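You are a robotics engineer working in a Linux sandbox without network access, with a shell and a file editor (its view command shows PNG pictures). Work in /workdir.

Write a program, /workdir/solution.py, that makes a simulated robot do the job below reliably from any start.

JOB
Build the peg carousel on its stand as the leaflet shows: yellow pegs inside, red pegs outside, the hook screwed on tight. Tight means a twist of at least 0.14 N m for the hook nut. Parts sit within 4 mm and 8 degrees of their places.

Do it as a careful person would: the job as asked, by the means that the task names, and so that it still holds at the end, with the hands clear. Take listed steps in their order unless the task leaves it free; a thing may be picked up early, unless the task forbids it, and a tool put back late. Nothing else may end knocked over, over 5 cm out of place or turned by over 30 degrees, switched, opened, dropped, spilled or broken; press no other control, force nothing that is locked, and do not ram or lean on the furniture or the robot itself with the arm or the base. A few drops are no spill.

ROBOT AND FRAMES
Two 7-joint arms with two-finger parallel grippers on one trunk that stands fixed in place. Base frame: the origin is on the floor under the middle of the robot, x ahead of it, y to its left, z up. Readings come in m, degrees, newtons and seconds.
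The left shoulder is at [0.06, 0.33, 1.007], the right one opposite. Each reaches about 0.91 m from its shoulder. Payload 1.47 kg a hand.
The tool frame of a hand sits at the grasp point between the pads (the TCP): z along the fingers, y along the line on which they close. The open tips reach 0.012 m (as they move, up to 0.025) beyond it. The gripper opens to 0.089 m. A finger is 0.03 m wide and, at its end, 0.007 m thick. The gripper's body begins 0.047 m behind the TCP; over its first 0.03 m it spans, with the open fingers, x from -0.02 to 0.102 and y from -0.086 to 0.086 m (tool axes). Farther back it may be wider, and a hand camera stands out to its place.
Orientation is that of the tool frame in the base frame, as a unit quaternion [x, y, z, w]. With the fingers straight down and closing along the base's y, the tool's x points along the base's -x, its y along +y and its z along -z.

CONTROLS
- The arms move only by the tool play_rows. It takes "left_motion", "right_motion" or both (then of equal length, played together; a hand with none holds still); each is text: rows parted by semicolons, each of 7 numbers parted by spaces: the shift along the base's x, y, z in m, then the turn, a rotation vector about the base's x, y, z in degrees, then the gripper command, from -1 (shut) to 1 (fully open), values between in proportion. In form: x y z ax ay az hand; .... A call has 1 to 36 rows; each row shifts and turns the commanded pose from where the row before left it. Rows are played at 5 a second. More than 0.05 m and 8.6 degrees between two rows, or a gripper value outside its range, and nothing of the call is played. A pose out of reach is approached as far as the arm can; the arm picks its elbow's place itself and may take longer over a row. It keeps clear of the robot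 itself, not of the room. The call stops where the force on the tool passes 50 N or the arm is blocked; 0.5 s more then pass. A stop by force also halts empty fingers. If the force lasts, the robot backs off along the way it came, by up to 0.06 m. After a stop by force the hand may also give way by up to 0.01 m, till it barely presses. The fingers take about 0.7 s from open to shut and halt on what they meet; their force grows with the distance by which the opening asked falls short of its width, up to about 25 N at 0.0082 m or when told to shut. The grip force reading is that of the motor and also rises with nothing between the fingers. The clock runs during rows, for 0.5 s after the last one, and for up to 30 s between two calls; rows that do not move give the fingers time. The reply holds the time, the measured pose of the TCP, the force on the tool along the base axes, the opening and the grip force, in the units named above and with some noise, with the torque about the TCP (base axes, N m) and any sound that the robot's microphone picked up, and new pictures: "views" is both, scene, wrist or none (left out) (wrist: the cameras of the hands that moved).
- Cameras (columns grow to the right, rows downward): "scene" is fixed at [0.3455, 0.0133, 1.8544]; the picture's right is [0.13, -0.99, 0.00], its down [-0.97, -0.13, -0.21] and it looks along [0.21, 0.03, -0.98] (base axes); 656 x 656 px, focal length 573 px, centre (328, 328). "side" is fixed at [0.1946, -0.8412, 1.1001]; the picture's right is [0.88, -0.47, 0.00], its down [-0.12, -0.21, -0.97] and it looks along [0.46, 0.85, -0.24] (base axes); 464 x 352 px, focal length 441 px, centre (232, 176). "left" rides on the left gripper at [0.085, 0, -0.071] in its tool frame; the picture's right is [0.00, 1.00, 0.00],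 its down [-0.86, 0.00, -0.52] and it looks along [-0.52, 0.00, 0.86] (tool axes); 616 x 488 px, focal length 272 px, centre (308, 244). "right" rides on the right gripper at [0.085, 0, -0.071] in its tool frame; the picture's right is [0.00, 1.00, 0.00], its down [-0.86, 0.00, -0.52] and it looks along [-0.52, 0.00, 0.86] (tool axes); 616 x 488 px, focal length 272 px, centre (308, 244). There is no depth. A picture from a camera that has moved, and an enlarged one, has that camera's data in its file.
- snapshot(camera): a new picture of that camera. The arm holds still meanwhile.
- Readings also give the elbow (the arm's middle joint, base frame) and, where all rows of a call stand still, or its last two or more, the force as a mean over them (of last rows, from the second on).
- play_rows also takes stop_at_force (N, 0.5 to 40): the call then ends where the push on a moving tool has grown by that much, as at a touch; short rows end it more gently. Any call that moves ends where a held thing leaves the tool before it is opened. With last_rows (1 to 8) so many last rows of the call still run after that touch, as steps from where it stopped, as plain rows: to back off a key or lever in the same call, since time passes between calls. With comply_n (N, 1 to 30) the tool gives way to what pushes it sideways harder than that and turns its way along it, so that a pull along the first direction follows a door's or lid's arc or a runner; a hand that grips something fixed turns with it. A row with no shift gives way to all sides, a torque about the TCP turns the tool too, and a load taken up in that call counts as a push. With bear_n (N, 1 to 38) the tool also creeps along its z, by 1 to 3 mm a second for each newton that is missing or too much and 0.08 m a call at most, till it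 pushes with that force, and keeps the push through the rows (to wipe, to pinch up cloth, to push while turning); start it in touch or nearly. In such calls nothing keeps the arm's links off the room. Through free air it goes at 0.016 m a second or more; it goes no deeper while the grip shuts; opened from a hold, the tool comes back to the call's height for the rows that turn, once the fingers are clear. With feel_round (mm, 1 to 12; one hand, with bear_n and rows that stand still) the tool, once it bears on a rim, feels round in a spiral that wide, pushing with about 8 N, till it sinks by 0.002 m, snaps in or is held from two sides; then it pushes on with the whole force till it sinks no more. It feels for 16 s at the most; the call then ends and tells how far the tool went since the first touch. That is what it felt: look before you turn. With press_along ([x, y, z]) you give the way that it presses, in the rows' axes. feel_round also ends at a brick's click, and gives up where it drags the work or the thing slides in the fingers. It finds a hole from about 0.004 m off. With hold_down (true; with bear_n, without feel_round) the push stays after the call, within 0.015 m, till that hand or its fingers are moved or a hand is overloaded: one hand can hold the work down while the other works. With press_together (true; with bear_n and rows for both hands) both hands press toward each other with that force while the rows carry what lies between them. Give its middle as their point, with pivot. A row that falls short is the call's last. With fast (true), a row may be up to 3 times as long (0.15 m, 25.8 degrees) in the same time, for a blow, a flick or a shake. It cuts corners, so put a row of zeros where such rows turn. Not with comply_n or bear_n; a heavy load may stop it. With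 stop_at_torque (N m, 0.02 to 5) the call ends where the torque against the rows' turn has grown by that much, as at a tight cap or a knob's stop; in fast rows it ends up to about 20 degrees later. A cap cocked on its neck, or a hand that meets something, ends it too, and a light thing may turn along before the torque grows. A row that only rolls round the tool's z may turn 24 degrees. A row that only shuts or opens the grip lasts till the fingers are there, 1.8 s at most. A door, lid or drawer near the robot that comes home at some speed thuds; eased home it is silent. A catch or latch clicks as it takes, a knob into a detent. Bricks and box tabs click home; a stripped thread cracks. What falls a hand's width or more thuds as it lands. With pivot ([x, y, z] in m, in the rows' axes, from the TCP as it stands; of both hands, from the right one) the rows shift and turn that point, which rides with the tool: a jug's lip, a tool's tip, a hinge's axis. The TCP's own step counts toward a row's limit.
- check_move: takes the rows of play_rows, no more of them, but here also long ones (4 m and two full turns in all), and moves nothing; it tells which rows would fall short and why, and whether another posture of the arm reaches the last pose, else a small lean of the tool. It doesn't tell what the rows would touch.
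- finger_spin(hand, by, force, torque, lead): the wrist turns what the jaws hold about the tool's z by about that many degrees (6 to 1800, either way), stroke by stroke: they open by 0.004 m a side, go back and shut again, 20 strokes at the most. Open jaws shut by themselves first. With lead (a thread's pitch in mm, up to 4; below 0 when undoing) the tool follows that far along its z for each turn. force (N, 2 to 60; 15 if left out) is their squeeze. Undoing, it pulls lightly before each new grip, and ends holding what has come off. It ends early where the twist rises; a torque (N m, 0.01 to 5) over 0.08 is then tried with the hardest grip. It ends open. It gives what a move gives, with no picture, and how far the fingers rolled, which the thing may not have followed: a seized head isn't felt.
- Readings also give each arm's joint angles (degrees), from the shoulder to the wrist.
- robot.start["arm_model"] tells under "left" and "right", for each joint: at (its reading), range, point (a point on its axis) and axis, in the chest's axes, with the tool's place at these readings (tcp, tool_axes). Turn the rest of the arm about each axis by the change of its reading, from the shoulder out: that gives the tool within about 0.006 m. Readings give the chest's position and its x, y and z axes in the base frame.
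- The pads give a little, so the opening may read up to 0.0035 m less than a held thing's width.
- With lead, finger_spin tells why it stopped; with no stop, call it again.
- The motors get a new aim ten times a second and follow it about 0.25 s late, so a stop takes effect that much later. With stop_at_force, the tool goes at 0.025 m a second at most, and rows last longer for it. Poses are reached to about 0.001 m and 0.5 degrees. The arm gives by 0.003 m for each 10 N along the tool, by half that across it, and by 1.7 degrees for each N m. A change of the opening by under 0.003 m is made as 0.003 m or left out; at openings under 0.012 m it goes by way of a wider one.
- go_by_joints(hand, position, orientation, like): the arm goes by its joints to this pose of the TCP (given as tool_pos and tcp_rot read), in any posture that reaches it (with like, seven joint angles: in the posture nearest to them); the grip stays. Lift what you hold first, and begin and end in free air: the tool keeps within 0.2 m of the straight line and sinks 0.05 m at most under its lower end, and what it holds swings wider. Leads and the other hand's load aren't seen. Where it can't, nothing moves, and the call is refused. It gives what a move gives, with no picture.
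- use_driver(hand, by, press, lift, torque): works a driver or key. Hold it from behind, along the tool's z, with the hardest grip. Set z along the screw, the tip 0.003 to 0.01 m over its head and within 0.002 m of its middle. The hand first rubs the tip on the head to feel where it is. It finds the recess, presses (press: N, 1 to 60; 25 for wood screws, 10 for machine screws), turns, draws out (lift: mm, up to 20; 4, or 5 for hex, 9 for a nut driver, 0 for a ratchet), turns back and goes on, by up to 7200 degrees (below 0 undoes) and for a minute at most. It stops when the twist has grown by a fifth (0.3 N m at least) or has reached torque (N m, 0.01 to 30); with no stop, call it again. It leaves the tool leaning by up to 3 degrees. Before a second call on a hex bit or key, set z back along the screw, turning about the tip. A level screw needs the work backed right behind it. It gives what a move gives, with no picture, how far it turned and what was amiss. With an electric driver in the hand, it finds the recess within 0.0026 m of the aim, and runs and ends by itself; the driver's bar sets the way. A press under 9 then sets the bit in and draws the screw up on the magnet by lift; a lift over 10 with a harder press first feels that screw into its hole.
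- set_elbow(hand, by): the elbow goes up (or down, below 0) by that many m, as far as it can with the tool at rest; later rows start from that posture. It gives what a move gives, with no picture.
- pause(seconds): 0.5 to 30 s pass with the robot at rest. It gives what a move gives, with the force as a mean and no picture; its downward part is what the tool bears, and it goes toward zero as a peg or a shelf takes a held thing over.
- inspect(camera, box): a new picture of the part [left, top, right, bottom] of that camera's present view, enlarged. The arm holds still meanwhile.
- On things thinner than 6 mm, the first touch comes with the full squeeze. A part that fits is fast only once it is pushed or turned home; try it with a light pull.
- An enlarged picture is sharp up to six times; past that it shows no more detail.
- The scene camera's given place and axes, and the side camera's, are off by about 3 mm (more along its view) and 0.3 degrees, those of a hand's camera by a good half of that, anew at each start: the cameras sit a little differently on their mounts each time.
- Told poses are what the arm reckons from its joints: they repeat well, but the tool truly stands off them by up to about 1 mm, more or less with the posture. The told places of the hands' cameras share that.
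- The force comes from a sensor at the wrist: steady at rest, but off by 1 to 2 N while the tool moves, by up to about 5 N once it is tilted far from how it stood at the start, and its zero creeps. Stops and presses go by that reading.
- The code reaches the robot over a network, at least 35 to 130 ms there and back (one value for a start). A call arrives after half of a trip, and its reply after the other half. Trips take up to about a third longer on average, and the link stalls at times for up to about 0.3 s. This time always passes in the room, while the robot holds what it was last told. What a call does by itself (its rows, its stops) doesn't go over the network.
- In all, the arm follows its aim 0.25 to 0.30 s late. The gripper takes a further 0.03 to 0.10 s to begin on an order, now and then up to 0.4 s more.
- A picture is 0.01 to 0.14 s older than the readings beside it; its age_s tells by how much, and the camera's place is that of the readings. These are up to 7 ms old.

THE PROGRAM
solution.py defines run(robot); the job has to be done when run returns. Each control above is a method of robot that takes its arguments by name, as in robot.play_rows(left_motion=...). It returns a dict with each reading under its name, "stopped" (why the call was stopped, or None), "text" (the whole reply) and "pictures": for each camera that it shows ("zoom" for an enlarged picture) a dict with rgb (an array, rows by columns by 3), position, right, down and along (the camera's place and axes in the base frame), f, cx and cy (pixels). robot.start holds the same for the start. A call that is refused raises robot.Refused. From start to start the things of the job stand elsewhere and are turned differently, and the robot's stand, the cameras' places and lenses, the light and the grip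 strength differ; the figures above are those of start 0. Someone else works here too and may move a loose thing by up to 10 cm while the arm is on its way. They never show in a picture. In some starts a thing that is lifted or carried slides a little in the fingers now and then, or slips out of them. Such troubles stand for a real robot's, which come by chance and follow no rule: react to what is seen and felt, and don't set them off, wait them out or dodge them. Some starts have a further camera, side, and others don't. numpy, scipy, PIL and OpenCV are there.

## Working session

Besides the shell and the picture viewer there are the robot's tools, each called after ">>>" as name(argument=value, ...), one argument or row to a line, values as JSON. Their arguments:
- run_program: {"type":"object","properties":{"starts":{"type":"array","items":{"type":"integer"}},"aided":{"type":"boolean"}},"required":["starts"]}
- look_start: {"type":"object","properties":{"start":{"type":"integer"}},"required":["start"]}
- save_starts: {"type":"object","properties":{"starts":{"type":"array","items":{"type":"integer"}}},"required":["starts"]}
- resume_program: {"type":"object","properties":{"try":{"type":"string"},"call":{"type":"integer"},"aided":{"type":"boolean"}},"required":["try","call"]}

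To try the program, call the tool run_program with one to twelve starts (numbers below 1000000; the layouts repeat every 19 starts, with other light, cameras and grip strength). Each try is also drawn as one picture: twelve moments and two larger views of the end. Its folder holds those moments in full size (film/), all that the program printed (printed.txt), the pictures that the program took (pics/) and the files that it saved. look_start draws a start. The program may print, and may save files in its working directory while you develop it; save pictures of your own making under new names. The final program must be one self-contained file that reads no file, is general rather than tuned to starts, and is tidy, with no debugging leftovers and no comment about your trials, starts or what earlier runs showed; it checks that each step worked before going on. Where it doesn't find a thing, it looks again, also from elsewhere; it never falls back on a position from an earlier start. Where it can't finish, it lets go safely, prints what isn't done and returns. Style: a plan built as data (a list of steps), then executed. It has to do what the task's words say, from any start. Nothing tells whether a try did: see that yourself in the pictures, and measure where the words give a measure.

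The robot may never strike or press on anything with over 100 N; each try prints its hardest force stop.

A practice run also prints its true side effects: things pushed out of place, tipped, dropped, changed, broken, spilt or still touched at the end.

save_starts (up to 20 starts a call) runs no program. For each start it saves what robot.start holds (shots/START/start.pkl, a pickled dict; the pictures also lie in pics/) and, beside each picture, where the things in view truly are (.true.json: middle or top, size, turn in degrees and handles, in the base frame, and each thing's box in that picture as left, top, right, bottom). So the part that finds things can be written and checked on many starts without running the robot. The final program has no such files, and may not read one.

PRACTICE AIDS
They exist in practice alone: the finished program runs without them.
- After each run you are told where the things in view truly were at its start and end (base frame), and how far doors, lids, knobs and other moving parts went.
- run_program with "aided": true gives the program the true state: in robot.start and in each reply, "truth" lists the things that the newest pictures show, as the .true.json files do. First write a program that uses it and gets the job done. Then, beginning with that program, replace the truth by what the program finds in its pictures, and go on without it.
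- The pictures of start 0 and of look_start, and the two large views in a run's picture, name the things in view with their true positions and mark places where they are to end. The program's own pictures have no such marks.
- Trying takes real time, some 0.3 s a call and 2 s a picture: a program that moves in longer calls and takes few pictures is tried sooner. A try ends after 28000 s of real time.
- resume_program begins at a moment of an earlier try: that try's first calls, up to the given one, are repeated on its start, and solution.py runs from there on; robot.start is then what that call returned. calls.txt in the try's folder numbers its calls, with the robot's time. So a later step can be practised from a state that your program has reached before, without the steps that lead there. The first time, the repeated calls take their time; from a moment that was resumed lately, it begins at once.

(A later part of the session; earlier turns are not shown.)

View /workdir/runs/055_start177/film.png

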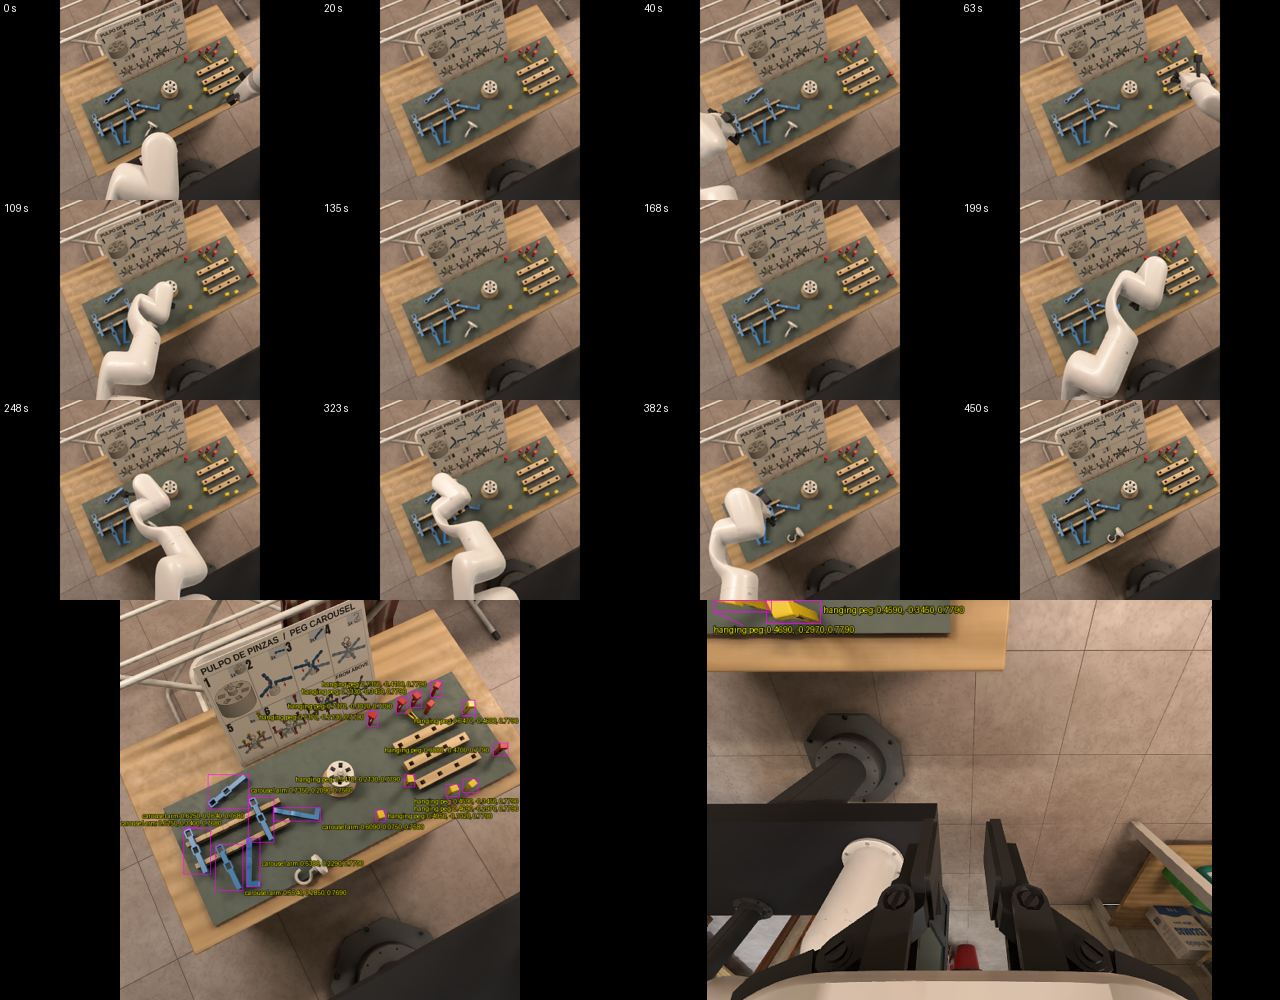

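```bash
cd /workdir && wc -l src/* && cat src/80_job.py
```

```text
   126 src/00_base.py
   158 src/10_shapes.py
    54 src/12_bodies.py
   317 src/20_vision.py
    77 src/30_kinematics.py
    64 src/40_clutter.py
   252 src/50_robot.py
    78 src/60_bench.py
   129 src/62_kinds.py
   177 src/64_survey.py
   343 src/66_planner.py
   240 src/70_site.py
   700 src/80_job.py
    38 src/90_run.py
  2753 total


# ---------------------------------------------------------------- handling the parts

PITCH, TWIST, RING_PLAY, STROKE_END = 1.5 * MM, 0.25, 62, 110
HOME, DIP, LEVEL, STAND_PLAY = 2.5 * MM, 8 * MM, 3.5, 5
TRIES = np.array([(0, 0), (0, 0), (0, 1.2), (0, -1.2), (1.4, 0), (-1.4, 0)]) * MM
ASIDES = np.array([(-40, 0), (0, 40), (0, -40), (0, 0), (-30, 30), (-30, -30)]) * MM
PUSHES, SWINGS = (4, 7, 11), (15, -15, 30, -30, 45, -45, 60, -60, 75, -75)
KNACKS = ((0,), STRAIGHT_UP), ((0,), SLIDES), ((-7, 7, -14, 14), SLIDES)
STRAYS = np.array([2.5, 2.5, 2.5, 3, 3.5, 4]) * MM
LYING = stiffness((2 * MM, 2 * MM, 0.8 * MM), (1, 1, 3))
CHANCE = np.random.default_rng(0)


class Job(Site):
    """Picks, passes and sets in the parts."""

    def whims(self, kind):
        """Chance costs for a station's grips that grow with the setbacks in a row, so that a new try differs."""
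        return 0.5 * max(0, self.setbacks - 1) * (CHANCE.random() + CHANCE.random(len(kind.grips)))

    def pick_stations(self, parts, cants=(0,), slides=STRAIGHT_UP, clutter=None):
        stations = []
        for part in parts:
            around, shape = clutter or self.clutter(part), part.kind.shape
            least = min(around.spacing(shape, part.pose, 2 * MM), 2 * MM) - 0.5 * MM
            free = [slide for slide in slides
                    if apart(around, [(shape, T) for T in way_out(part.pose, slide)], least if slide.any() else -1.5 * MM)]
            stations += [Station(hand, part, part.pose, around, self.whims(part.kind) + abs(cant) / 5, cant=cant, slides=free)
                         for hand in self.hands for cant in cants if free]
        return stations

    def seat_stations(self, seat):
        clutter = self.clutter()
        return [Station(hand, seat, raised(seat.pose @ twin, seat.kind.slack), clutter, self.whims(seat.kind))
                for hand in self.hands for twin in seat.kind.twins]

    def bare_spots(self, part, lane=()):
        """Some places on the mat, clear of the carousel and of the lane, where the part could lie; each with its cost."""
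        future = [(seat.kind.shape, seat.pose) for seat in self.seats if not seat.part] + list(lane)
        taken = np.vstack([carry(T, shape.cloud)[:, :2] for shape, T in self.others(part) + future if shape is not MAT])
        spots = self.bench.grid(range(-120, 101, 20), range(-400, 401, 20))
        spots = spots[np.linalg.norm(spots[:, :2] - self.bench.hub[:2, 3], axis=1) > 0.175 + part.kind.shape.radius / 2]
        taken = np.vstack([taken, *(point[:2] + circle(0.04, 8) for point in self.missed)])
        extent = np.linalg.norm((part.corners - part.middle)[:, :2], axis=1).max()
        free = np.minimum(cKDTree(taken).query(spots[:, :2])[0] - extent, 0.035)
        cost = 60 * (0.035 - free) + 2 * np.linalg.norm(spots - part.middle, axis=1) + 3 * ramp(spots[:, 0], 0.6, 0.9)
        cost += ramp(np.linalg.norm((spots - part.middle)[:, :2], axis=1), 0.05, 0.03)
        cost += ramp((MAT_HALF - abs(within(self.bench.mat, spots)[:, :2])).min(1) - extent, 0.05, 0)
        return [(spots[k], cost[k]) for k in np.argsort(cost)[:12:3]]

    def parking_stations(self, part, hands, attitude, grip=None, lane=()):
        """Stations on bare stretches of the mat, for the part in this attitude or turned from it about the vertical."""
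        clutter, attitude, stations = self.clutter(part), part.kind.shape.at_rest(attitude), []
        for (spot, cost), hand, yaw in itertools.product(self.bare_spots(part, lane), hands, range(0, 360, 45)):
            R = turn(yaw) @ attitude
            at = pose(R, spot - R @ part.kind.shape.middle)
            lowest = carry(at, part.kind.shape.corners)[:, 2].min() - MM
            drop = max(0, lowest + 2 * MM - carry(at @ inverse(grip.pose), hand.shape.corners)[:, 2].min()) if grip else 0
            at = raised(at, spot[2] - lowest + drop)
            if clutter.spacing(part.kind.shape, at, 4 * MM) >= 4 * MM:
                stations.append(Station(hand, part, at, clutter, cost + 100 * drop, grip and [grip]))
        return stations

    def plan(self, seats):
        """The best transfer of a loose part into one of these seats; hard seats get the first choice."""
        parts = [part for part in self.loose if part.kind is seats[0].kind]
        places = [self.seat_stations(seat) for seat in seats]
        return next(filter(None, (self.transfer(self.pick_stations(parts, *knack), places) for knack in KNACKS)), None)

    def transfer(self, picks, places):
        direct = [transfer for stations in places if picks and (transfer := direct_transfer(picks, stations))]
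        best = max((t for t in direct if t.cost < 7), key=lambda t: t.cost, default=None)
        if best or not picks:
            return best
        spots = self.bench.grid([-90], (-110, 0, 110), (170, 220))
        passed = passed_transfer(picks, sum(places, []), Clutter(self.others(), self.bench.above_loose), spots)
        return min(direct + [passed] * bool(passed), key=lambda t: t.cost, default=None)

    def recognise(self, hand, part, prior, least=0):
        """Measures a part from nearby, if so much of it is in sight; it has to be about where it was."""
        views = hand.camera.look(part.corners, 0.006)
        found, leeway = fit(part.kind.shape, part.kind.colour, part.pose, views, self.others(part), prior=prior, doubt=0.1 * MM), 0.008
        if found.score < 0.7:
            wide = fit(part.kind.shape, part.kind.colour, part.pose, views, self.others(part), WIDE, prior / 16, doubt=0.1 * MM)
            if wide.sure and wide.score > max(0.7, found.score + 0.1) and not overlap(Part(part.kind, wide.pose), self.others(part)):
                found, leeway = wide, 0.015
        log("   refit", part.kind.name, "%.2f" % found.score, found.expected, tw(part.pose, found.pose)); shot("refit")
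        if found.expected < least:
            return
        if found.score < 0.5 or np.linalg.norm(carry(found.pose, part.kind.shape.middle) - part.middle) > leeway:
            self.lose(part)
            raise Setback(f"the {part.kind.name} is not where it was")
        part.pose, part.score = found.pose, found.score
        for roll in ROLLS if part.kind is ARMS and all(np.linalg.norm(part.middle - place) > 0.03 for place in self.doubted) else ():
            rolled = fit(ARM, ARMS.colour, found.pose @ roll, views, self.others(part), prior=prior, doubt=0.1 * MM)
            if rolled.merit > found.merit + 0.08 * found.expected:  # shade can mislead one view, so a new survey has the last word
                self.doubted.append(part.middle)
                self.lose(part)
                part.pose = rolled.pose
                raise Setback("the arm seems to have another side up")

    def close_in(self, hand, part, grip, tool, back):
        """Goes in on the part from the hover and shuts the fingers."""
        hover = hand.tool
        try:
            if not hand.move(shifted(tool, back * 0.055), shifted(tool, back * 0.035), step=0.012):
                hand.play([shifted(tool, back * d * MM) for d in (*range(30, 0, -5), 2, 0)], stop_at_force=7)
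            if np.linalg.norm(hand.tool[:3, 3] - tool[:3, 3]) > 3 * MM:
                raise Setback(f"the fingers were stopped short of the {part.kind.name}")
            hand.seize(part, grip)
        except Setback:
            hand.move(shifted(tool, back * 0.055), hover, step=0.012)
            self.lose(part)
            raise

    def pick(self, hold):
        """Takes up a loose part, after a close look at it and at what the fingers will pass."""
        hand, part = hold.hand, hold.station.target
        self.retire(hand.other)
        self.go(hand, shifted(hold.tool, hold.back * hold.far), hold.opening * MM)
        self.recognise(hand, part, LYING)
        passed = [(gripper_shape(hold.opening), shifted(hold.tool, hold.back * d)) for d in (0, 0.025)]
        for other in self.parts * (self.setbacks < 3):
            if other is part or apart(Clutter([other.body], None), passed, 7 * MM):
                continue
            if other in self.loose:
                self.recognise(hand, other, LYING, 80)
            elif other.kind is ARMS:
                self.sight(other, hand.camera.look(other.outline, 0.005), [])
        hold = Station(hand, part, part.pose, self.clutter(part), 0, [hold.grip], hold.station.cant, hold.station.slides).hold(0)
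        if not hold:
            raise Setback(f"the fingers have no room at the {part.kind.name}")
        if abs(hold.opening * MM - hand.asked) > 2.5 * MM:
            hand.play([], hold.opening * MM)
        self.close_in(hand, part, hold.grip, hold.tool, hold.back)
        self.loose.remove(part)
        if hold.slide.any():
            hand.move(shifted(hand.tool, UP * 2 * MM), shifted(hand.tool, hold.slide), step=0.005)
        hand.withdraw(UP)
        return hand

    def measure_load(self, hand, views, slides=(0,)):
        """Finds how the part now sits between the pads; returns how far its corners have moved.

        It is sought where it was, then farther around, slid down by each of the given amounts and swung between the pads.
        Where only its gripped end is in sight, neither a turn nor a slide along the line of sight can be told.
        """
        part, before, pads = hand.load, hand.load.corners, hand.tool @ pose(None, UP * 0.018)
        down = units(pads[:3, 1] * pads[2, 1] - UP)

        def sticks_out(T):
            edges = (visible_edges(part.kind.shape, T, view, (), 1)[0] for view in views)
            return sum((np.linalg.norm(points - pads[:3, 3], axis=1) > 0.025).sum() for points in edges) > 25

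        def sought(T, shift=10 * MM, degrees=25, reaches=WIDE):
            slope = np.linalg.inv(twist_map(pads, T[:3, 3]))
            prior = slope.T @ stiffness((shift, 0.4 * MM, shift), (0.8, degrees, 0.8) if whole else 0.05) @ slope
            return fit(part.kind.shape, part.kind.colour, T, views, self.others(), reaches, prior, doubt=0.1 * MM)

        whole = sticks_out(part.pose)
        best = sought(part.pose, 3 * MM, 5, (3, 2, 1, 0, 0, 0))
        for slide in slides:
            if best.score < 0.7 and (found := sought(shifted(part.pose, down * slide))).score > best.score + 0.1:
                best = found
        if whole and best.score < 0.7:
            swung = (sought(pads @ pose(turn(0, swing)) @ inverse(pads) @ part.pose) for swing in SWINGS)
            better = [f for f in swung if f.sure and f.score > best.score + 0.15 and degrees_between(f.pose, best.pose) > 7]
            best = max((f for f in better if sticks_out(f.pose)), key=lambda f: f.merit, default=best)
        part.score = best.score
        _FITS.append((part.kind.shape, best, ())); log("   far", whole, best.expected)
        if best.score < (0.35 if whole else 0.25):
            raise Setback(f"the {part.kind.name} cannot be made out in the fingers")
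        sight = unit(pads[:3, 3] - views[0].eye) * (not whole)
        part.pose = shifted(best.pose, sight * (sight @ (part.pose - best.pose)[:3, 3]))
        hand.grip = inverse(hand.tool) @ part.pose
        return np.linalg.norm(part.corners - before, axis=1).max()

    def measure_from_aside(self, hand):
        """Has the other hand's camera look how the part sits in the fingers."""
        other, part, across = hand.other, hand.load, hand.tool[:3, 1]
        side = across * np.sign(across @ (other.rest[:3, 3] - part.middle))
        goal = other.vantage(part.middle, unit(side + 0.7 * UP), 0.24, self.airspace(other))
        if goal is None:
            raise Setback(f"the {part.kind.name} cannot be looked at from aside")
        try:
            self.go(other, goal, FULL_OPENING)
            return self.measure_load(hand, other.camera.look(part.corners, 0.035), (0, 0.012, 0.024, 0.036))
        finally:
            self.retire(other)

    def look_at_load(self, hand, views=None):
        """Measures the held part with the hand's own camera or, failing that, with the other's."""
        try:
            return self.measure_load(hand, views or hand.camera.look(hand.load.corners))
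        except Setback:
            return self.measure_from_aside(hand)

    def hand_over(self, giver, step):
        taker, part = step.taker, giver.load
        self.go(giver, step.pose @ inverse(giver.grip))
        if self.look_at_load(giver) > 4 * MM:
            if passing_room(part.kind.shape, giver.present_grip, step.grip) < 4 * MM:
                raise Setback(f"the {part.kind.name} has turned too far in the fingers")
            self.go(giver, step.pose @ inverse(giver.grip))
        tool = part.pose @ inverse(step.grip.pose)
        self.go(taker, tool @ pose(None, -UP * HOVER), (step.grip.width + PASS_PLAY) * MM)
        try:
            self.recognise(taker, part, stiffness(1.2 * MM, 1))
        finally:
            giver.grip = inverse(giver.tool) @ part.pose
        self.close_in(taker, part, step.grip, part.pose @ inverse(step.grip.pose), -tool[:3, 2])
        giver.release(giver.present_grip.width + PASS_PLAY)
        giver.move(giver.tool @ pose(None, -UP * HOVER), step=0.012)
        self.retire(giver)
        return taker

    def let_go(self, hand, hold):
        hand.release(hold.opening)
        hand.withdraw(hold.back, hold.far)

    def sight_host(self, hand, host, views):
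        """The host's pose as the hand's camera has it; where the load hides it, the hand steps aside to look."""
        above, clutter, fits = raised(hand.tool, 0.03), self.clutter(), [self.sight(host, views, [hand.load.body])]
        for look in (shifted(above, above[:3, :2] @ aside * (1, 1, 0)) for aside in ASIDES):
            path = sweep(above, look, step=0.008)
            if not fits[-1].sure and hand.reaches([above, *path]).all() and all(hand.room(clutter, T).min() > 6 * MM for T in path):
                hand.move(above)
                hand.move(look)
                fits.append(self.sight(host, hand.camera.look(host.outline, 0.005), [hand.load.body]))
                hand.move(above)
        best = max(fits, key=lambda f: (f.sure, f.expected))
        if best.score > 0.5 and best.expected > 12:
            return best.pose
        if host.kind is ARMS or best.expected >= 35:
            raise Setback(f"the {host.kind.name} is not where it was")
        return host.pose

    def line_up(self, hand, seat, twin, height):
        """Holds the part so high over its seat, as the hand's camera has both; returns the seat's pose."""
        part, host = hand.load, seat.host.part
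        for _ in range(3):
            views = hand.camera.look(np.vstack([part.corners, host.outline]), 0.005)
            moved = self.look_at_load(hand, views)
< truncated lines 261-452 >
...ight."""
        first, last = roll, STROKE_END

        def threaded(angle):
            return raised(at(angle), -PITCH * (angle - first) / 360)

        while roll < last - 10:
            angles = np.linspace(roll, last, 2 + int((last - roll) / 7.6))[1:]
            if not hand.play([threaded(angle) for angle in angles], stop_at_torque=0.1):
                return False
            roll += (heading(at(roll)[:, 0]) - heading(hand.tool[:, 0]) + 20) % 360 - 20
            for _ in range(10):
                roll += 1
                hand.play([hand.tool @ pose(turn(1))])
                log("   twist", hand.reading("torque")[2] - zero)
                if hand.reading("torque")[2] - zero > TWIST:
                    return True
        return False

    def set_in(self, hand, hold):
        seat, part = hold.station.target, hand.load
        twin = inverse(seat.pose) @ raised(hold.station.pose, -seat.kind.slack)
        height = seat.kind.entry + 0.007
        if seat.kind is HOOKS:  # held by its ring, it can slide a long way without falling
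            self.go(hand, hand.drawn_in(raised(seat.pose @ twin, height + 0.035) @ inverse(hand.grip)))
            self.look_at_load(hand)
        self.go(hand, raised(seat.pose @ twin, height + 0.002) @ inverse(hand.grip))
        for attempt, aside in enumerate(TRIES):
            if attempt == 1:
                with suppress(Setback):
                    self.measure_from_aside(hand)
            goal = shifted(self.line_up(hand, seat, twin, height), seat.pose[:3, :2] @ aside)
            hand.home_in(raised(goal, seat.kind.entry + 3 * MM) @ inverse(hand.grip))
            if {ARMS: self.insert, HOOKS: self.start_thread}.get(seat.kind, self.hang)(hand, seat, goal):
                break
        else:
            raise Setback(f"the {part.kind.name} does not go into its place")
        seat.part = part
        self.let_go(hand, hold)
        if seat.kind is not HOOKS:
            self.settle(hand, seat)

    def sight_seated(self, hand, seat):
        """Measures a part in its seat, as the hand's camera has both; tells whether it is seen to be there."""
        part, host = seat.part, seat.host.part
        views = hand.camera.look(np.vstack([part.corners, host.outline]), 0.008)
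        seen = self.sight(host, views, [])
        place, play = (seen.pose @ seat.offset, 0.5 * MM) if seen.sure else (seat.pose, 1.5 * MM)
        fits = [fit(part.kind.shape, part.kind.colour, pose(part.pose[:3, :3], place[:3, 3] + UP * height * MM), views, self.others(part),
                    WIDE[3 + seen.sure:], stiffness((play, play, 4 * MM), 2), doubt=0.1 * MM) for height in (0, 5, 10, 15)]
        best = max(fits, key=lambda f: f.score)
        beside, _, askew = seat.misfit(best.pose, place)
        log("   check", part.kind.name, [round(f.score, 2) for f in fits], best.expected, "beside %.1f proud %.1f askew %.1f" % (beside * 1e3, _ * 1e3, askew))
        shot("check")
        if best.score < 0.4 or best.expected < 20 or beside > 5 * MM or askew > 12:
            return False
        part.pose = seat.pose @ inverse(place) @ best.pose
        return True

    def check(self, hand, seat):
        """Makes sure that a part is in its seat, if need be from other sides; returns how far it stands proud."""
        part, nearest = seat.part, self.rig.hands["left" if seat.pose[1, 3] > 0 else "right"]
        if hand and self.sight_seated(hand, seat):
            return seat.misfit(part.pose)[1]
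        self.level()
        for looker, azimuth in ((nearest, 130), (nearest, 60), (nearest.other, 150)):
            if self.watch(looker, part.middle, azimuth, 55, 0.2) and self.sight_seated(looker, seat):
                return seat.misfit(part.pose)[1]
        seat.part, seat.home = None, False
        self.lose(part)
        raise Setback(f"the {part.kind.name} is not in its place")

    def set_down(self, hand, hold, anyhow=False):
        """Lowers the held part onto its station and lets go; after an early touch, only if it has to be put down anyhow."""
        part, above = hand.load, raised(hold.station.pose, 0.04)
        self.go(hand, above @ inverse(hand.grip))
        with suppress(Setback):
            self.look_at_load(hand)
        hand.move(above @ inverse(hand.grip))
        if self.lower(hand, hold.station.pose, -1.5 * MM, 3 * MM) > 6 * MM and not anyhow:
            self.missed.append(part.middle)
            hand.withdraw(UP)
            raise Setback(f"something lies where the {part.kind.name} was to be set down")
        self.let_go(hand, hold)
        self.loose.append(part)
        if not self.refit(part, hand.camera.look(part.corners), (4, 3, 2, 1, 0, 0, 0), prior=stiffness(2 * MM, 3)):
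            self.lose(part)

    def put_away(self, hand):
        """Sets the held part down on the mat: upright if it nearly is, else with the fingers pointing down."""
        part, grip = hand.load, hand.present_grip
        attitudes = [turn(heading(part.pose[:, 0]))] * bool(lean(part.pose[:3, 2]) < 40)
        for attitude in attitudes + [facing(0, pitch) @ hand.grip[:3, :3] for pitch in (0, 25)]:
            for hold in best_holds(self.parking_stations(part, [hand], attitude, grip), 1):
                return self.set_down(hand, hold, anyhow=True)
        spot = min(self.bare_spots(part), key=lambda option: option[1] - side_of(hand.name) * 5 * option[0][1])[0]
        self.go(hand, hand.drawn_in(pose(facing(0), spot + UP * 0.17)))
        hand.play([raised(hand.tool, -d) for d in np.arange(0.005, 0.17, 0.005)], stop_at_force=4)
        hand.release(grip.width + 14)
        self.lose(part)
        hand.withdraw(UP)

    def park(self, part, lane=()):
        """Moves a loose part out of the way, and off the lane; tells whether there was a way to."""
        places = self.parking_stations(part, self.hands, part.pose[:3, :3], lane=lane)
        for knack in KNACKS:
            if transfer := direct_transfer(self.pick_stations([part], *knack), places):
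                self.set_down(self.pick(transfer.pick), transfer.place)
                if part not in self.loose:
                    self.survey()
                return True
        return False

    def best_shove(self, part):
        """The best push on a part, if any, with the hand for it and the loose parts that are in its way."""
        fixed, carousel = self.clutter(*self.loose), Clutter([seat.part.body for seat in self.seats if seat.part], None)
        options = []
        for shove in sorted(shoves(self.hands, part, fixed, self.bench), key=lambda shove: shove.cost):
            awkward = {hand: hand.chain.solve(np.array(shove.stops), 4)[1].mean() for hand in self.hands}
            hand = min(awkward, key=awkward.get)
            if awkward[hand] < np.inf and apart(carousel, shove.fingers, 6 * MM) and apart(fixed, shove.fingers, 2 * MM):
                blockers = [other for other in self.loose if other is not part and shove.meets(other)]
                cost = shove.cost + awkward[hand] + 2 * len(blockers) + self.setbacks * CHANCE.random()
                options.append((cost, shove, hand, blockers))
            if len(options) == 80:
                break
        return min(options, key=lambda option: option[0])[1:] if options else (None, None, [])

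    def shove(self, part):
        """Pushes a part that no hand can grip to where one can, or first clears the way; tells whether it could."""
        shove, hand, blockers = self.best_shove(part)
        log("shove", part.kind.name, part.middle, ypr(part.pose), shove and (hand.name, shove.tool[:3, 3], shove.shift), len(blockers))
        if blockers or not shove:
            return any([self.park(other, shove.lane) for other in blockers if other in self.loose])
        above, start, end, _ = shove.stops
        self.retire(hand.other)
        self.go(hand, above, 0.0)
        self.recognise(hand, part, LYING, 80)
        hand.home_in(raised(start, 0.03))
        if hand.move(start, step=0.003, stop_at_force=5):
            hand.withdraw(UP)
            raise Setback(f"the fingers cannot get behind the {part.kind.name}")
        hand.move(end, step=0.004, stop_at_force=8)
        log("   shoved", tw(end, hand.tool), hand.reading("contact_force"))
        part.pose = shifted(part.pose, (hand.tool - start)[:3, 3] - unit(shove.shift) * RUN_UP)
        self.lose(part)
        hand.move(shifted(hand.tool, -unit(shove.shift) * 3 * MM))
        hand.withdraw(UP)
        self.survey()
        return True

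    def shadowed(self, part):
        """Whether the finished carousel would keep the hands from the part, also once the hook has dragged it round."""
        if np.linalg.norm((part.middle - self.bench.hub[:3, 3])[:2]) > 0.25:
            return False
        yaws = (0,) if self.groups["the stud"][0].home else (0, -STAND_PLAY - heading(self.hub.part.pose[:3, 0] @ self.bench.hub[:3, :3]))
        finished = self.bench.clutter([(seat.kind.shape, self.about_hub(yaw) @ seat.pose) for seat in self.seats for yaw in yaws])
        with_it, without = (best_holds(self.pick_stations([part], clutter=clutter), 1) for clutter in (finished, self.bench.clutter()))
        return bool(without) and (not with_it or with_it[0].cost > without[0].cost + 1.0)

    def make_room(self):
        waiting = [part for part in self.loose if self.shadowed(part)]
        for part in waiting * 2:
            if self.shadowed(part):
                self.park(part)

    def balancing(self, group):
        """The group's free seats whose filling leaves the carousel lopsided by one part at the most."""
        ways = {seat: units((seat.pose - self.bench.hub)[:2, 3]) for seat in self.groups[group]}
        weight = sum(way for seat, way in ways.items() if seat.part)
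        tilts = {seat: np.linalg.norm(weight + way) for seat, way in ways.items() if not seat.part}
        return [seat for seat, tilt in tilts.items() if tilt < max(1.2, min(tilts.values()) + 0.1)]

    def free(self, kind):
        """Carries a part of the kind or a neighbour of one to where there is more room, or else pushes it there."""
        own = [part for part in self.loose if part.kind is kind]
        near = [part for part in self.loose if part not in own and own
                and cKDTree(part.outline).query(np.vstack([other.outline for other in own]))[0].min() < 0.05]
        ranks = (0, self.park, own), (0.7, self.park, near), (1, self.shove, own)
        moves = sorted((rank + CHANCE.random(), move, part) for rank, move, parts in ranks for part in parts)
        if not any(move(part) for _, move, part in moves):
            raise Setback(f"no {kind.name} is within reach")

    def fill(self, group):
        """Brings a part into each seat of the group, after a look at where the loose parts lie by now."""
        if not all(seat.part for seat in self.groups[group]):
            self.survey()
            self.make_room()
        for seat in self.groups[group]:
            if seat.part and not seat.home and seat.kind is not HOOKS:
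                self.settle(None, seat)
        moved = 0
        while seats := [seat for seat in self.groups[group] if not seat.part]:
            transfer = self.plan(self.balancing(group)) or self.plan(seats)
            if transfer:
                hand = self.pick(transfer.pick)
                for step in transfer.passes:
                    hand = self.hand_over(hand, step)
                self.set_in(hand, transfer.place)
                self.setbacks = 0
            elif (moved := moved + 1) > 4:
                raise Setback(f"no {seats[0].kind.name} can be brought to {group}")
            else:
                self.free(seats[0].kind)

    def look_over(self):
        """With the hands clear, makes sure from above that every part is in its place."""
        for hand in self.hands:
            self.retire(hand)
        views = self.rig.scene.look(self.spokes)
        for seat in self.seats:
            seat.part.pose = pose(seat.part.pose[:3, :3], seat.pose[:3, 3])
            if not self.refit(seat.part, views, (5, 4, 3, 2, 1, 0, 0, 0), prior=stiffness(MM, (0.3, 0.3, 2))):
                seat.home = self.check(None, seat) < 3.5 * MM
        for hand in self.hands:
            self.retire(hand)
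        if not all(seat.home for seat in self.seats):
            raise Setback("a part has come loose")

    def strays(self):
        """How far the play of its arm has taken each outer peg to the left of its place, as last seen."""
        centre = np.mean([seat.part.pose[:3, 3] for seat in self.arm_seats], axis=0)
        lefts = {hole: (hole.part.pose[:3, 3] - centre) @ hole.host.pose[:3, 1] for hole in self.groups["the outer holes"]}
        log("   strays", np.round(1e3 * (np.array(list(lefts.values())) - np.mean(list(lefts.values()))), 1), np.mean(list(lefts.values())))
        return {hole: left - np.mean(list(lefts.values())) for hole, left in lefts.items()}

    def swing_back(self, hole, stray):
        """Takes the arm of an outer hole loosely by its end and moves that back by the stray."""
        arm, clutter = hole.host.part, self.clutter(hole.host.part, hole.part)
        grips = [grip for grip in ARMS.grips if grip.family[:2] == ((100, 0, 6), Y)]
        for hold in best_holds([Station(hand, arm, arm.pose, clutter, 0, grips) for hand in self.hands], 1):
            hand = hold.hand
            log("   swing back", show(hold))
            self.go(hand, shifted(hold.tool, hold.back * hold.far), hold.opening * MM)
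            seen = self.sight(arm, hand.camera.look(arm.outline, 0.008), [])
            shot("swing")
            if seen.sure:
                tool = shifted(hold.tool, ((seen.pose - hold.station.pose) @ hole.offset)[:3, 3])
                hand.move(shifted(tool, hold.back * 0.04), tool, step=0.008)
                hand.home_in(tool)
                hand.play([], (hold.grip.width + 0.3) * MM)
                log("   closed", hand.reading("opening"), hand.reading("contact_force"), tw(tool, hand.tool))
                hand.home_in(shifted(tool, -stray * arm.pose[:3, 1]))
                log("   moved", hand.reading("opening"), hand.reading("contact_force"), tw(tool, hand.tool))
                self.let_go(hand, hold)

    def finish(self):
        """Looks the carousel over and straightens the arms that have an outer peg near the limit of its place."""
        for limit in STRAYS:
            self.level()
            self.look_over()
            hole, stray = max(self.strays().items(), key=lambda item: abs(item[1]))
            if abs(stray) < limit:
                return
            with suppress(Setback):
                self.swing_back(hole, stray)
        raise Setback("an arm does not stay straight")

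    def empty_hands(self):
        """Sets down whatever is held and takes the hands away."""
        for hand in sorted(self.hands, key=lambda hand: hand.load is not None):
            if hand.load:
                self.put_away(hand)
            self.retire(hand)
```

```bash
cd /workdir && sed -n 60,140p runs/055_start177/calls.txt | grep -v inspect | cut -c1-200; cat src/50_robot.py; cat src/90_run.py
```

```text
62 102.6 s play_rows
63 107.0 s play_rows
65 108.6 s play_rows
66 110.6 s play_rows
67 112.2 s play_rows
68 116.6 s play_rows
78 121.8 s play_rows
83 126.3 s play_rows
88 130.8 s play_rows
93 135.2 s play_rows
94 139.4 s go_by_joints
95 143.9 s play_rows
100 148.1 s play_rows
105 153.1 s play_rows
110 168.1 s play_rows
111 169.6 s go_by_joints
112 174.0 s play_rows
114 175.6 s play_rows
115 177.5 s play_rows
116 179.1 s play_rows
117 183.5 s play_rows
127 188.1 s play_rows
132 190.9 s play_rows
137 198.6 s play_rows


# ---------------------------------------------------------------- the robot

FULL_OPENING = 0.089
HOVER = 0.075
ROLL = 135
HAND_CAMERA = pose(np.column_stack([(0, 1, 0), unit([-0.8563, 0, -0.5165]), unit([-0.5165, 0, 0.8563])]), (0.085, 0, -0.071))


def facing(yaw, pitch=0.0):
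    """A tool orientation: its camera on the side of this heading, its fingers tipped that way by the pitch."""
    return turn(yaw, -pitch, 180)


class Camera:
    def __init__(self, rig, name, doubt, spread):
        self.rig, self.name, self.mount = rig, name, Mount(np.eye(4), doubt, spread)
        self.first = rig.robot.start["pictures"][name]

    def whole(self):
        """The camera's present field of view, without a new picture."""
        view = View(dict(self.first, rgb=np.zeros((8, 8, 3))), self.mount, self.rig.blockers(self.name))
        view.size = 2 * view.centre
        if self.name in HANDS:
            view.told = self.rig.hands[self.name].tool @ HAND_CAMERA
        return view

    def take(self, middle, zoom):
        size = np.array([self.first["cx"], self.first["cy"]]) * 2
        extent = size / np.clip(zoom, 1, 6)
        corner = np.clip(middle - extent / 2, 0, size - extent)
        reply = self.rig.call("inspect", camera=self.name, box=[int(round(v)) for v in (*corner, *(corner + extent))])
        return View(reply["pictures"]["zoom"], self.mount, self.rig.blockers(self.name))

    def look(self, points, margin=0.012, tiles=1):
        """New enlarged pictures that together cover the points: up to so many tiles each way."""
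        view = self.whole()
        pixels, depth = view.project(points)
        inside = view.shows(points)
        if not inside.any():
            return []
        pad = margin * view.f / depth[inside].min()
        low, high = np.maximum(pixels[inside].min(0) - pad, 0), np.minimum(pixels[inside].max(0) + pad, view.size)
        zoom = tiles / ((high - low) / view.size).max()
        extent = view.size / min(zoom, 6)
        counts = np.ceil((high - low) / extent - 1e-6).astype(int)
        middles = [low + (high - low) * (np.array(cell) + 0.5) / counts for cell in np.ndindex(*counts)]
        return [self.take(middle, zoom) for middle in middles if (abs(pixels[inside] - middle) < extent / 2).all(1).any()]


class Hand:
    """One arm with its gripper and camera; load is the part that it holds, at pose grip in the tool frame."""

    def __init__(self, rig, name):
        start = rig.robot.start
        self.rig, self.name = rig, name
        self.chain = Chain(start["arm_model"][name], pose(np.array(start["chest axes"]).T, start["chest position"]))
        self.camera = Camera(rig, name, 0.7 * MM, stiffness(2 * MM, 0.2))
        self.asked = FULL_OPENING
        self.load, self.grip = None, None

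    @property
    def other(self):
        return self.rig.hands[OTHER[self.name]]

    def reading(self, name):
        return np.array(self.rig.readings[f"{self.name}_{name}"])

    @property
    def tool(self):
        return pose(Rotation.from_quat(self.reading("tcp_rot")).as_matrix(), self.reading("tool_pos"))

    @property
    def shape(self):
        return gripper_shape(int(round(self.reading("opening") / MM)))

    @property
    def present_grip(self):
        return Grip(self.grip, round(self.reading("opening") / MM))

    @property
    def bodies(self):
        return [(self.shape, self.tool), *self.chain.bodies(self.reading("joint angles"))]

    def room(self, clutter, T, most=0.02):
        """The headroom and the spacing that the gripper and its load would have at tool pose T."""
        bodies = [(self.shape, T)] + ([(self.load.kind.shape, T @ self.grip)] if self.load else [])
        return np.min([(min(most, clutter.headroom(*body)), clutter.spacing(*body, most)) for body in bodies], axis=0)

    def rows(self, poses):
        steps = [twist_between(A, B) for A, B in zip([self.tool, *poses], poses)] or [np.zeros(6)]
        return [" ".join(f"{v:.5f}" for v in (*s[:3], *np.degrees(s[3:]), 2 * self.asked / FULL_OPENING - 1)) for s in steps]

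    def play(self, poses, opening=None, **options):
        """One row to each pose, with the new opening from half way on; returns why the arm stopped early, if it did."""
        rows = self.rows(poses)[:max(0, min(len(poses) // 2, len(poses) - 5))]
        self.asked = self.asked if opening is None else np.clip(opening, 0, FULL_OPENING)
        rows += self.rows(poses)[len(rows):]
        for first in range(0, len(rows), 36):
            stopped = self.rig.call("play_rows", **{f"{self.name}_motion": ";".join(rows[first:first + 36])}, **options)["stopped"]
            if self.load:
                self.load.pose = self.tool @ self.grip
                if not self.holds:
                    lost, self.load = self.load, None
                    self.rig.missed.append(lost.middle)
                    raise Setback(f"the {lost.kind.name} slipped out of the fingers")
            if stopped:
                return stopped
        return None

    def move(self, *goals, step=0.02, **options):
        """Goes along straight lines through the goals."""
        path = [self.tool]
        for goal in goals:
            path += sweep(path[-1], goal, step=step)
        return self.play(eased(path), **options)

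    def home_in(self, goal):
        """Goes to a pose, and repeats what the friction of the joints has left of the way."""
        self.move(goal)
        for _ in range(3):
            left = np.linalg.norm((self.tool - goal)[:2, 3])
            if left > 5 * MM:
                raise Setback(f"the {self.name} hand does not get to its place")
            if left > 0.7 * MM:
                self.play([goal])

    @property
    def holds(self):
        """Whether the fingers, told to shut, stand on something."""
        return self.asked == 0 and self.reading("opening") > 2.5 * MM

    def seize(self, part, grip):
        """Shuts the fingers on a part, which they centre and square up."""
        self.play([], 0.0)
        found, width = self.reading("opening") / MM, grip.width
        if not max(width - 4.5, 2.5) < found < width + 2:
            self.play([], (max(width, found) + 8) * MM)
            raise Setback(f"the {part.kind.name} measured {found:.0f} mm in the fingers instead of {width}")
        off = twist_between(np.eye(4), inverse(self.tool) @ part.pose @ inverse(grip.pose))
        self.load, self.grip = part, nudged(np.eye(4), off * (1, 0, 1, 0, 1, 0)) @ grip.pose

    def release(self, opening):
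        self.load = None
        self.play([], opening * MM)

    def reaches(self, poses, margin=3):
        return np.isfinite(self.chain.solve(np.array(poses), margin)[1])

    def inward(self, T):
        return units((self.chain.shoulder - T[:3, 3]) * (1, 1, 0))

    def drawn_in(self, T):
        """The pose, brought as much nearer to the shoulder as is needed to reach it."""
        poses = [shifted(T, self.inward(T) * d) for d in np.arange(0, 0.1, 0.005)]
        return poses[self.reaches(poses, 4).argmax()]

    def withdraw(self, back, far=HOVER):
        """Moves along back; the later part may slant inward to stay within reach."""
        self.move(*(self.drawn_in(shifted(self.tool, back * far * k / 3)) for k in (1, 2, 3)), step=0.012)

    def can_follow(self, path):
        joints, awkward = self.chain.solve(np.array(path), margin=3)
        rolls = np.r_[self.reading("joint angles")[6], joints[:, 6]]
        return np.isfinite(awkward[2:]).all() and abs(np.diff(rolls)).max() < 90

    def route(self, goal, clutter, margin=0.015):
        """The lowest way to the goal, up, across and down, that the arm can follow with room to spare."""
        start = self.tool
        ends = [(T[:3, 3], self.room(clutter, T, margin)) for T in (start, goal)]

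        def clear(T):
            wanted = [np.minimum(room, 0.7 * room) - MM + 0.1 * np.linalg.norm(T[:3, 3] - end) for end, room in ends]
            return (self.room(clutter, T, margin) >= np.minimum(margin, np.minimum(*wanted))).all()

        def aloft(T, height, back):
            return shifted(T, UP * max(0, height - T[2, 3]) + back * self.inward(T))

        lowest = min(start[2, 3], goal[2, 3])
        for back, rise in itertools.product((0, 0.04, 0.1, -0.06), np.arange(0, 0.25, 0.03)):
            up, down = aloft(start, lowest + rise, back), aloft(goal, lowest + rise, back)
            for turns in (0, 1, -1):
                legs = ((start, up, 0), (up, down, turns), (down, goal, 0))
                path = [start] + [T for A, B, n in legs if A is up or not np.allclose(A, B) for T in sweep(A, B, n)]
                if self.can_follow(path):
                    if all(map(clear, path[1:])):
                        return path
                    break
        return None

    def travel(self, goal, clutter, opening=None):
        path = self.route(goal, clutter)
        if path is None:
            raise Setback(f"the {self.name} arm has no free way")
        stopped = self.play(eased(path) + [goal], opening)
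        if stopped:
            raise Setback(f"the {self.name} arm was stopped on its way: {stopped}")

    def swing(self, goal):
        """Goes by the joints into the posture that suits the goal best; tells whether it could."""
        joints = self.chain.solve(goal[None], margin=3)[0][0]
        try:
            self.rig.call("go_by_joints", hand=self.name, position=goal[:3, 3].tolist(), like=joints.tolist(),
                          orientation=Rotation.from_matrix(goal[:3, :3]).as_quat().tolist())
        except self.rig.robot.Refused:
            return False
        return True

    @property
    def rest(self):
        return pose(facing(0), self.chain.shoulder * (1, 1.55, 1) + (0.27, 0, 0))

    def vantage(self, target, way, distance, clutter):
        """A tool pose from which the camera sees the target, as nearly as may be from the given way."""
        tools = []
        for yaw, pitch in itertools.product(range(0, 360, 15), range(-30, 51, 10)):
            camera = pose(facing(yaw, pitch)) @ HAND_CAMERA
            sight = camera[:3, :3] @ unit([0, -0.1, 1])
            tools.append((pose(facing(yaw, pitch), target - distance * sight - camera[:3, 3]), -sight @ way))
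        tools, match = map(np.array, zip(*tools))
        joints, awkward = self.chain.solve(tools)
        cost = 4 * np.arccos(match.clip(-1, 1)) + awkward + abs(joints[:, 6] - self.reading("joint angles")[6]) / 400
        for k in np.argsort(cost)[:np.isfinite(cost).sum()]:
            if self.room(clutter, tools[k]).min() >= 0.015:
                return tools[k]
        return None


class Rig:
    """The robot with its latest readings, and the places where parts have gone missing."""

    def __init__(self, robot):
        self.robot, self.readings, self.missed = robot, dict(robot.start), []
        self.hands = {name: Hand(self, name) for name in HANDS}
        self.scene = Camera(self, "scene", 1.5 * MM, stiffness((3 * MM, 3 * MM, 6 * MM), 0.3))

    def call(self, control, **arguments):
        reply = getattr(self.robot, control)(**arguments)
        self.readings.update(reply)
        return reply

    def blockers(self, camera):
        """The robot's bodies that may hide things from the named camera."""
        bodies = []
        for name, hand in self.hands.items():
            if name == camera:
                mirrored = 2 * bool(hand.load)  # the pads reflect what they hold, which blurs its edges there
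                bodies.append((gripper_shape(int(round(hand.reading("opening") / MM)) - mirrored, False), hand.tool))
            else:
                bodies += hand.bodies
        return bodies


# ---------------------------------------------------------------- the plan

PLAN = [
    ("find the hub on its stand", Job.find_bench),
    ("set three arms into every other slot", Job.fill, "every other slot"),
    ("set three arms into the slots between", Job.fill, "the slots between"),
    ("start the hook on the stud", Job.fill, "the stud"),
    ("screw the hook tight", Job.tighten),
    ("see that the carousel sits level", Job.level),
    ("press the yellow pegs into the inner holes", Job.fill, "the inner holes"),
    ("press the red pegs into the outer holes", Job.fill, "the outer holes"),
    ("look the carousel over and straighten its arms", Job.finish),
]
SETBACKS_IN_A_ROW, SETBACKS_IN_ALL = 8, 40


def run(robot):
    """Works through the plan. After a setback of any kind it goes through it again, and the steps skip what is done."""
    job, reached = Job(robot), 0
    for _ in range(SETBACKS_IN_ALL):
        try:
            job.empty_hands()
            job.level()
            for number, (_, step, *arguments) in enumerate(PLAN):
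                step(job, *arguments)
                reached = max(reached, number + 1)
            print("The carousel is built.")
            return
        except Exception as setback:
            print(f"Setback: {setback}.")
            job.setbacks += 1
            if job.setbacks >= SETBACKS_IN_A_ROW:
                break
    with suppress(Exception):
        job.empty_hands()
    print("Not done: " + "; ".join(name for name, *_ in PLAN[reached:]) + ".")
```

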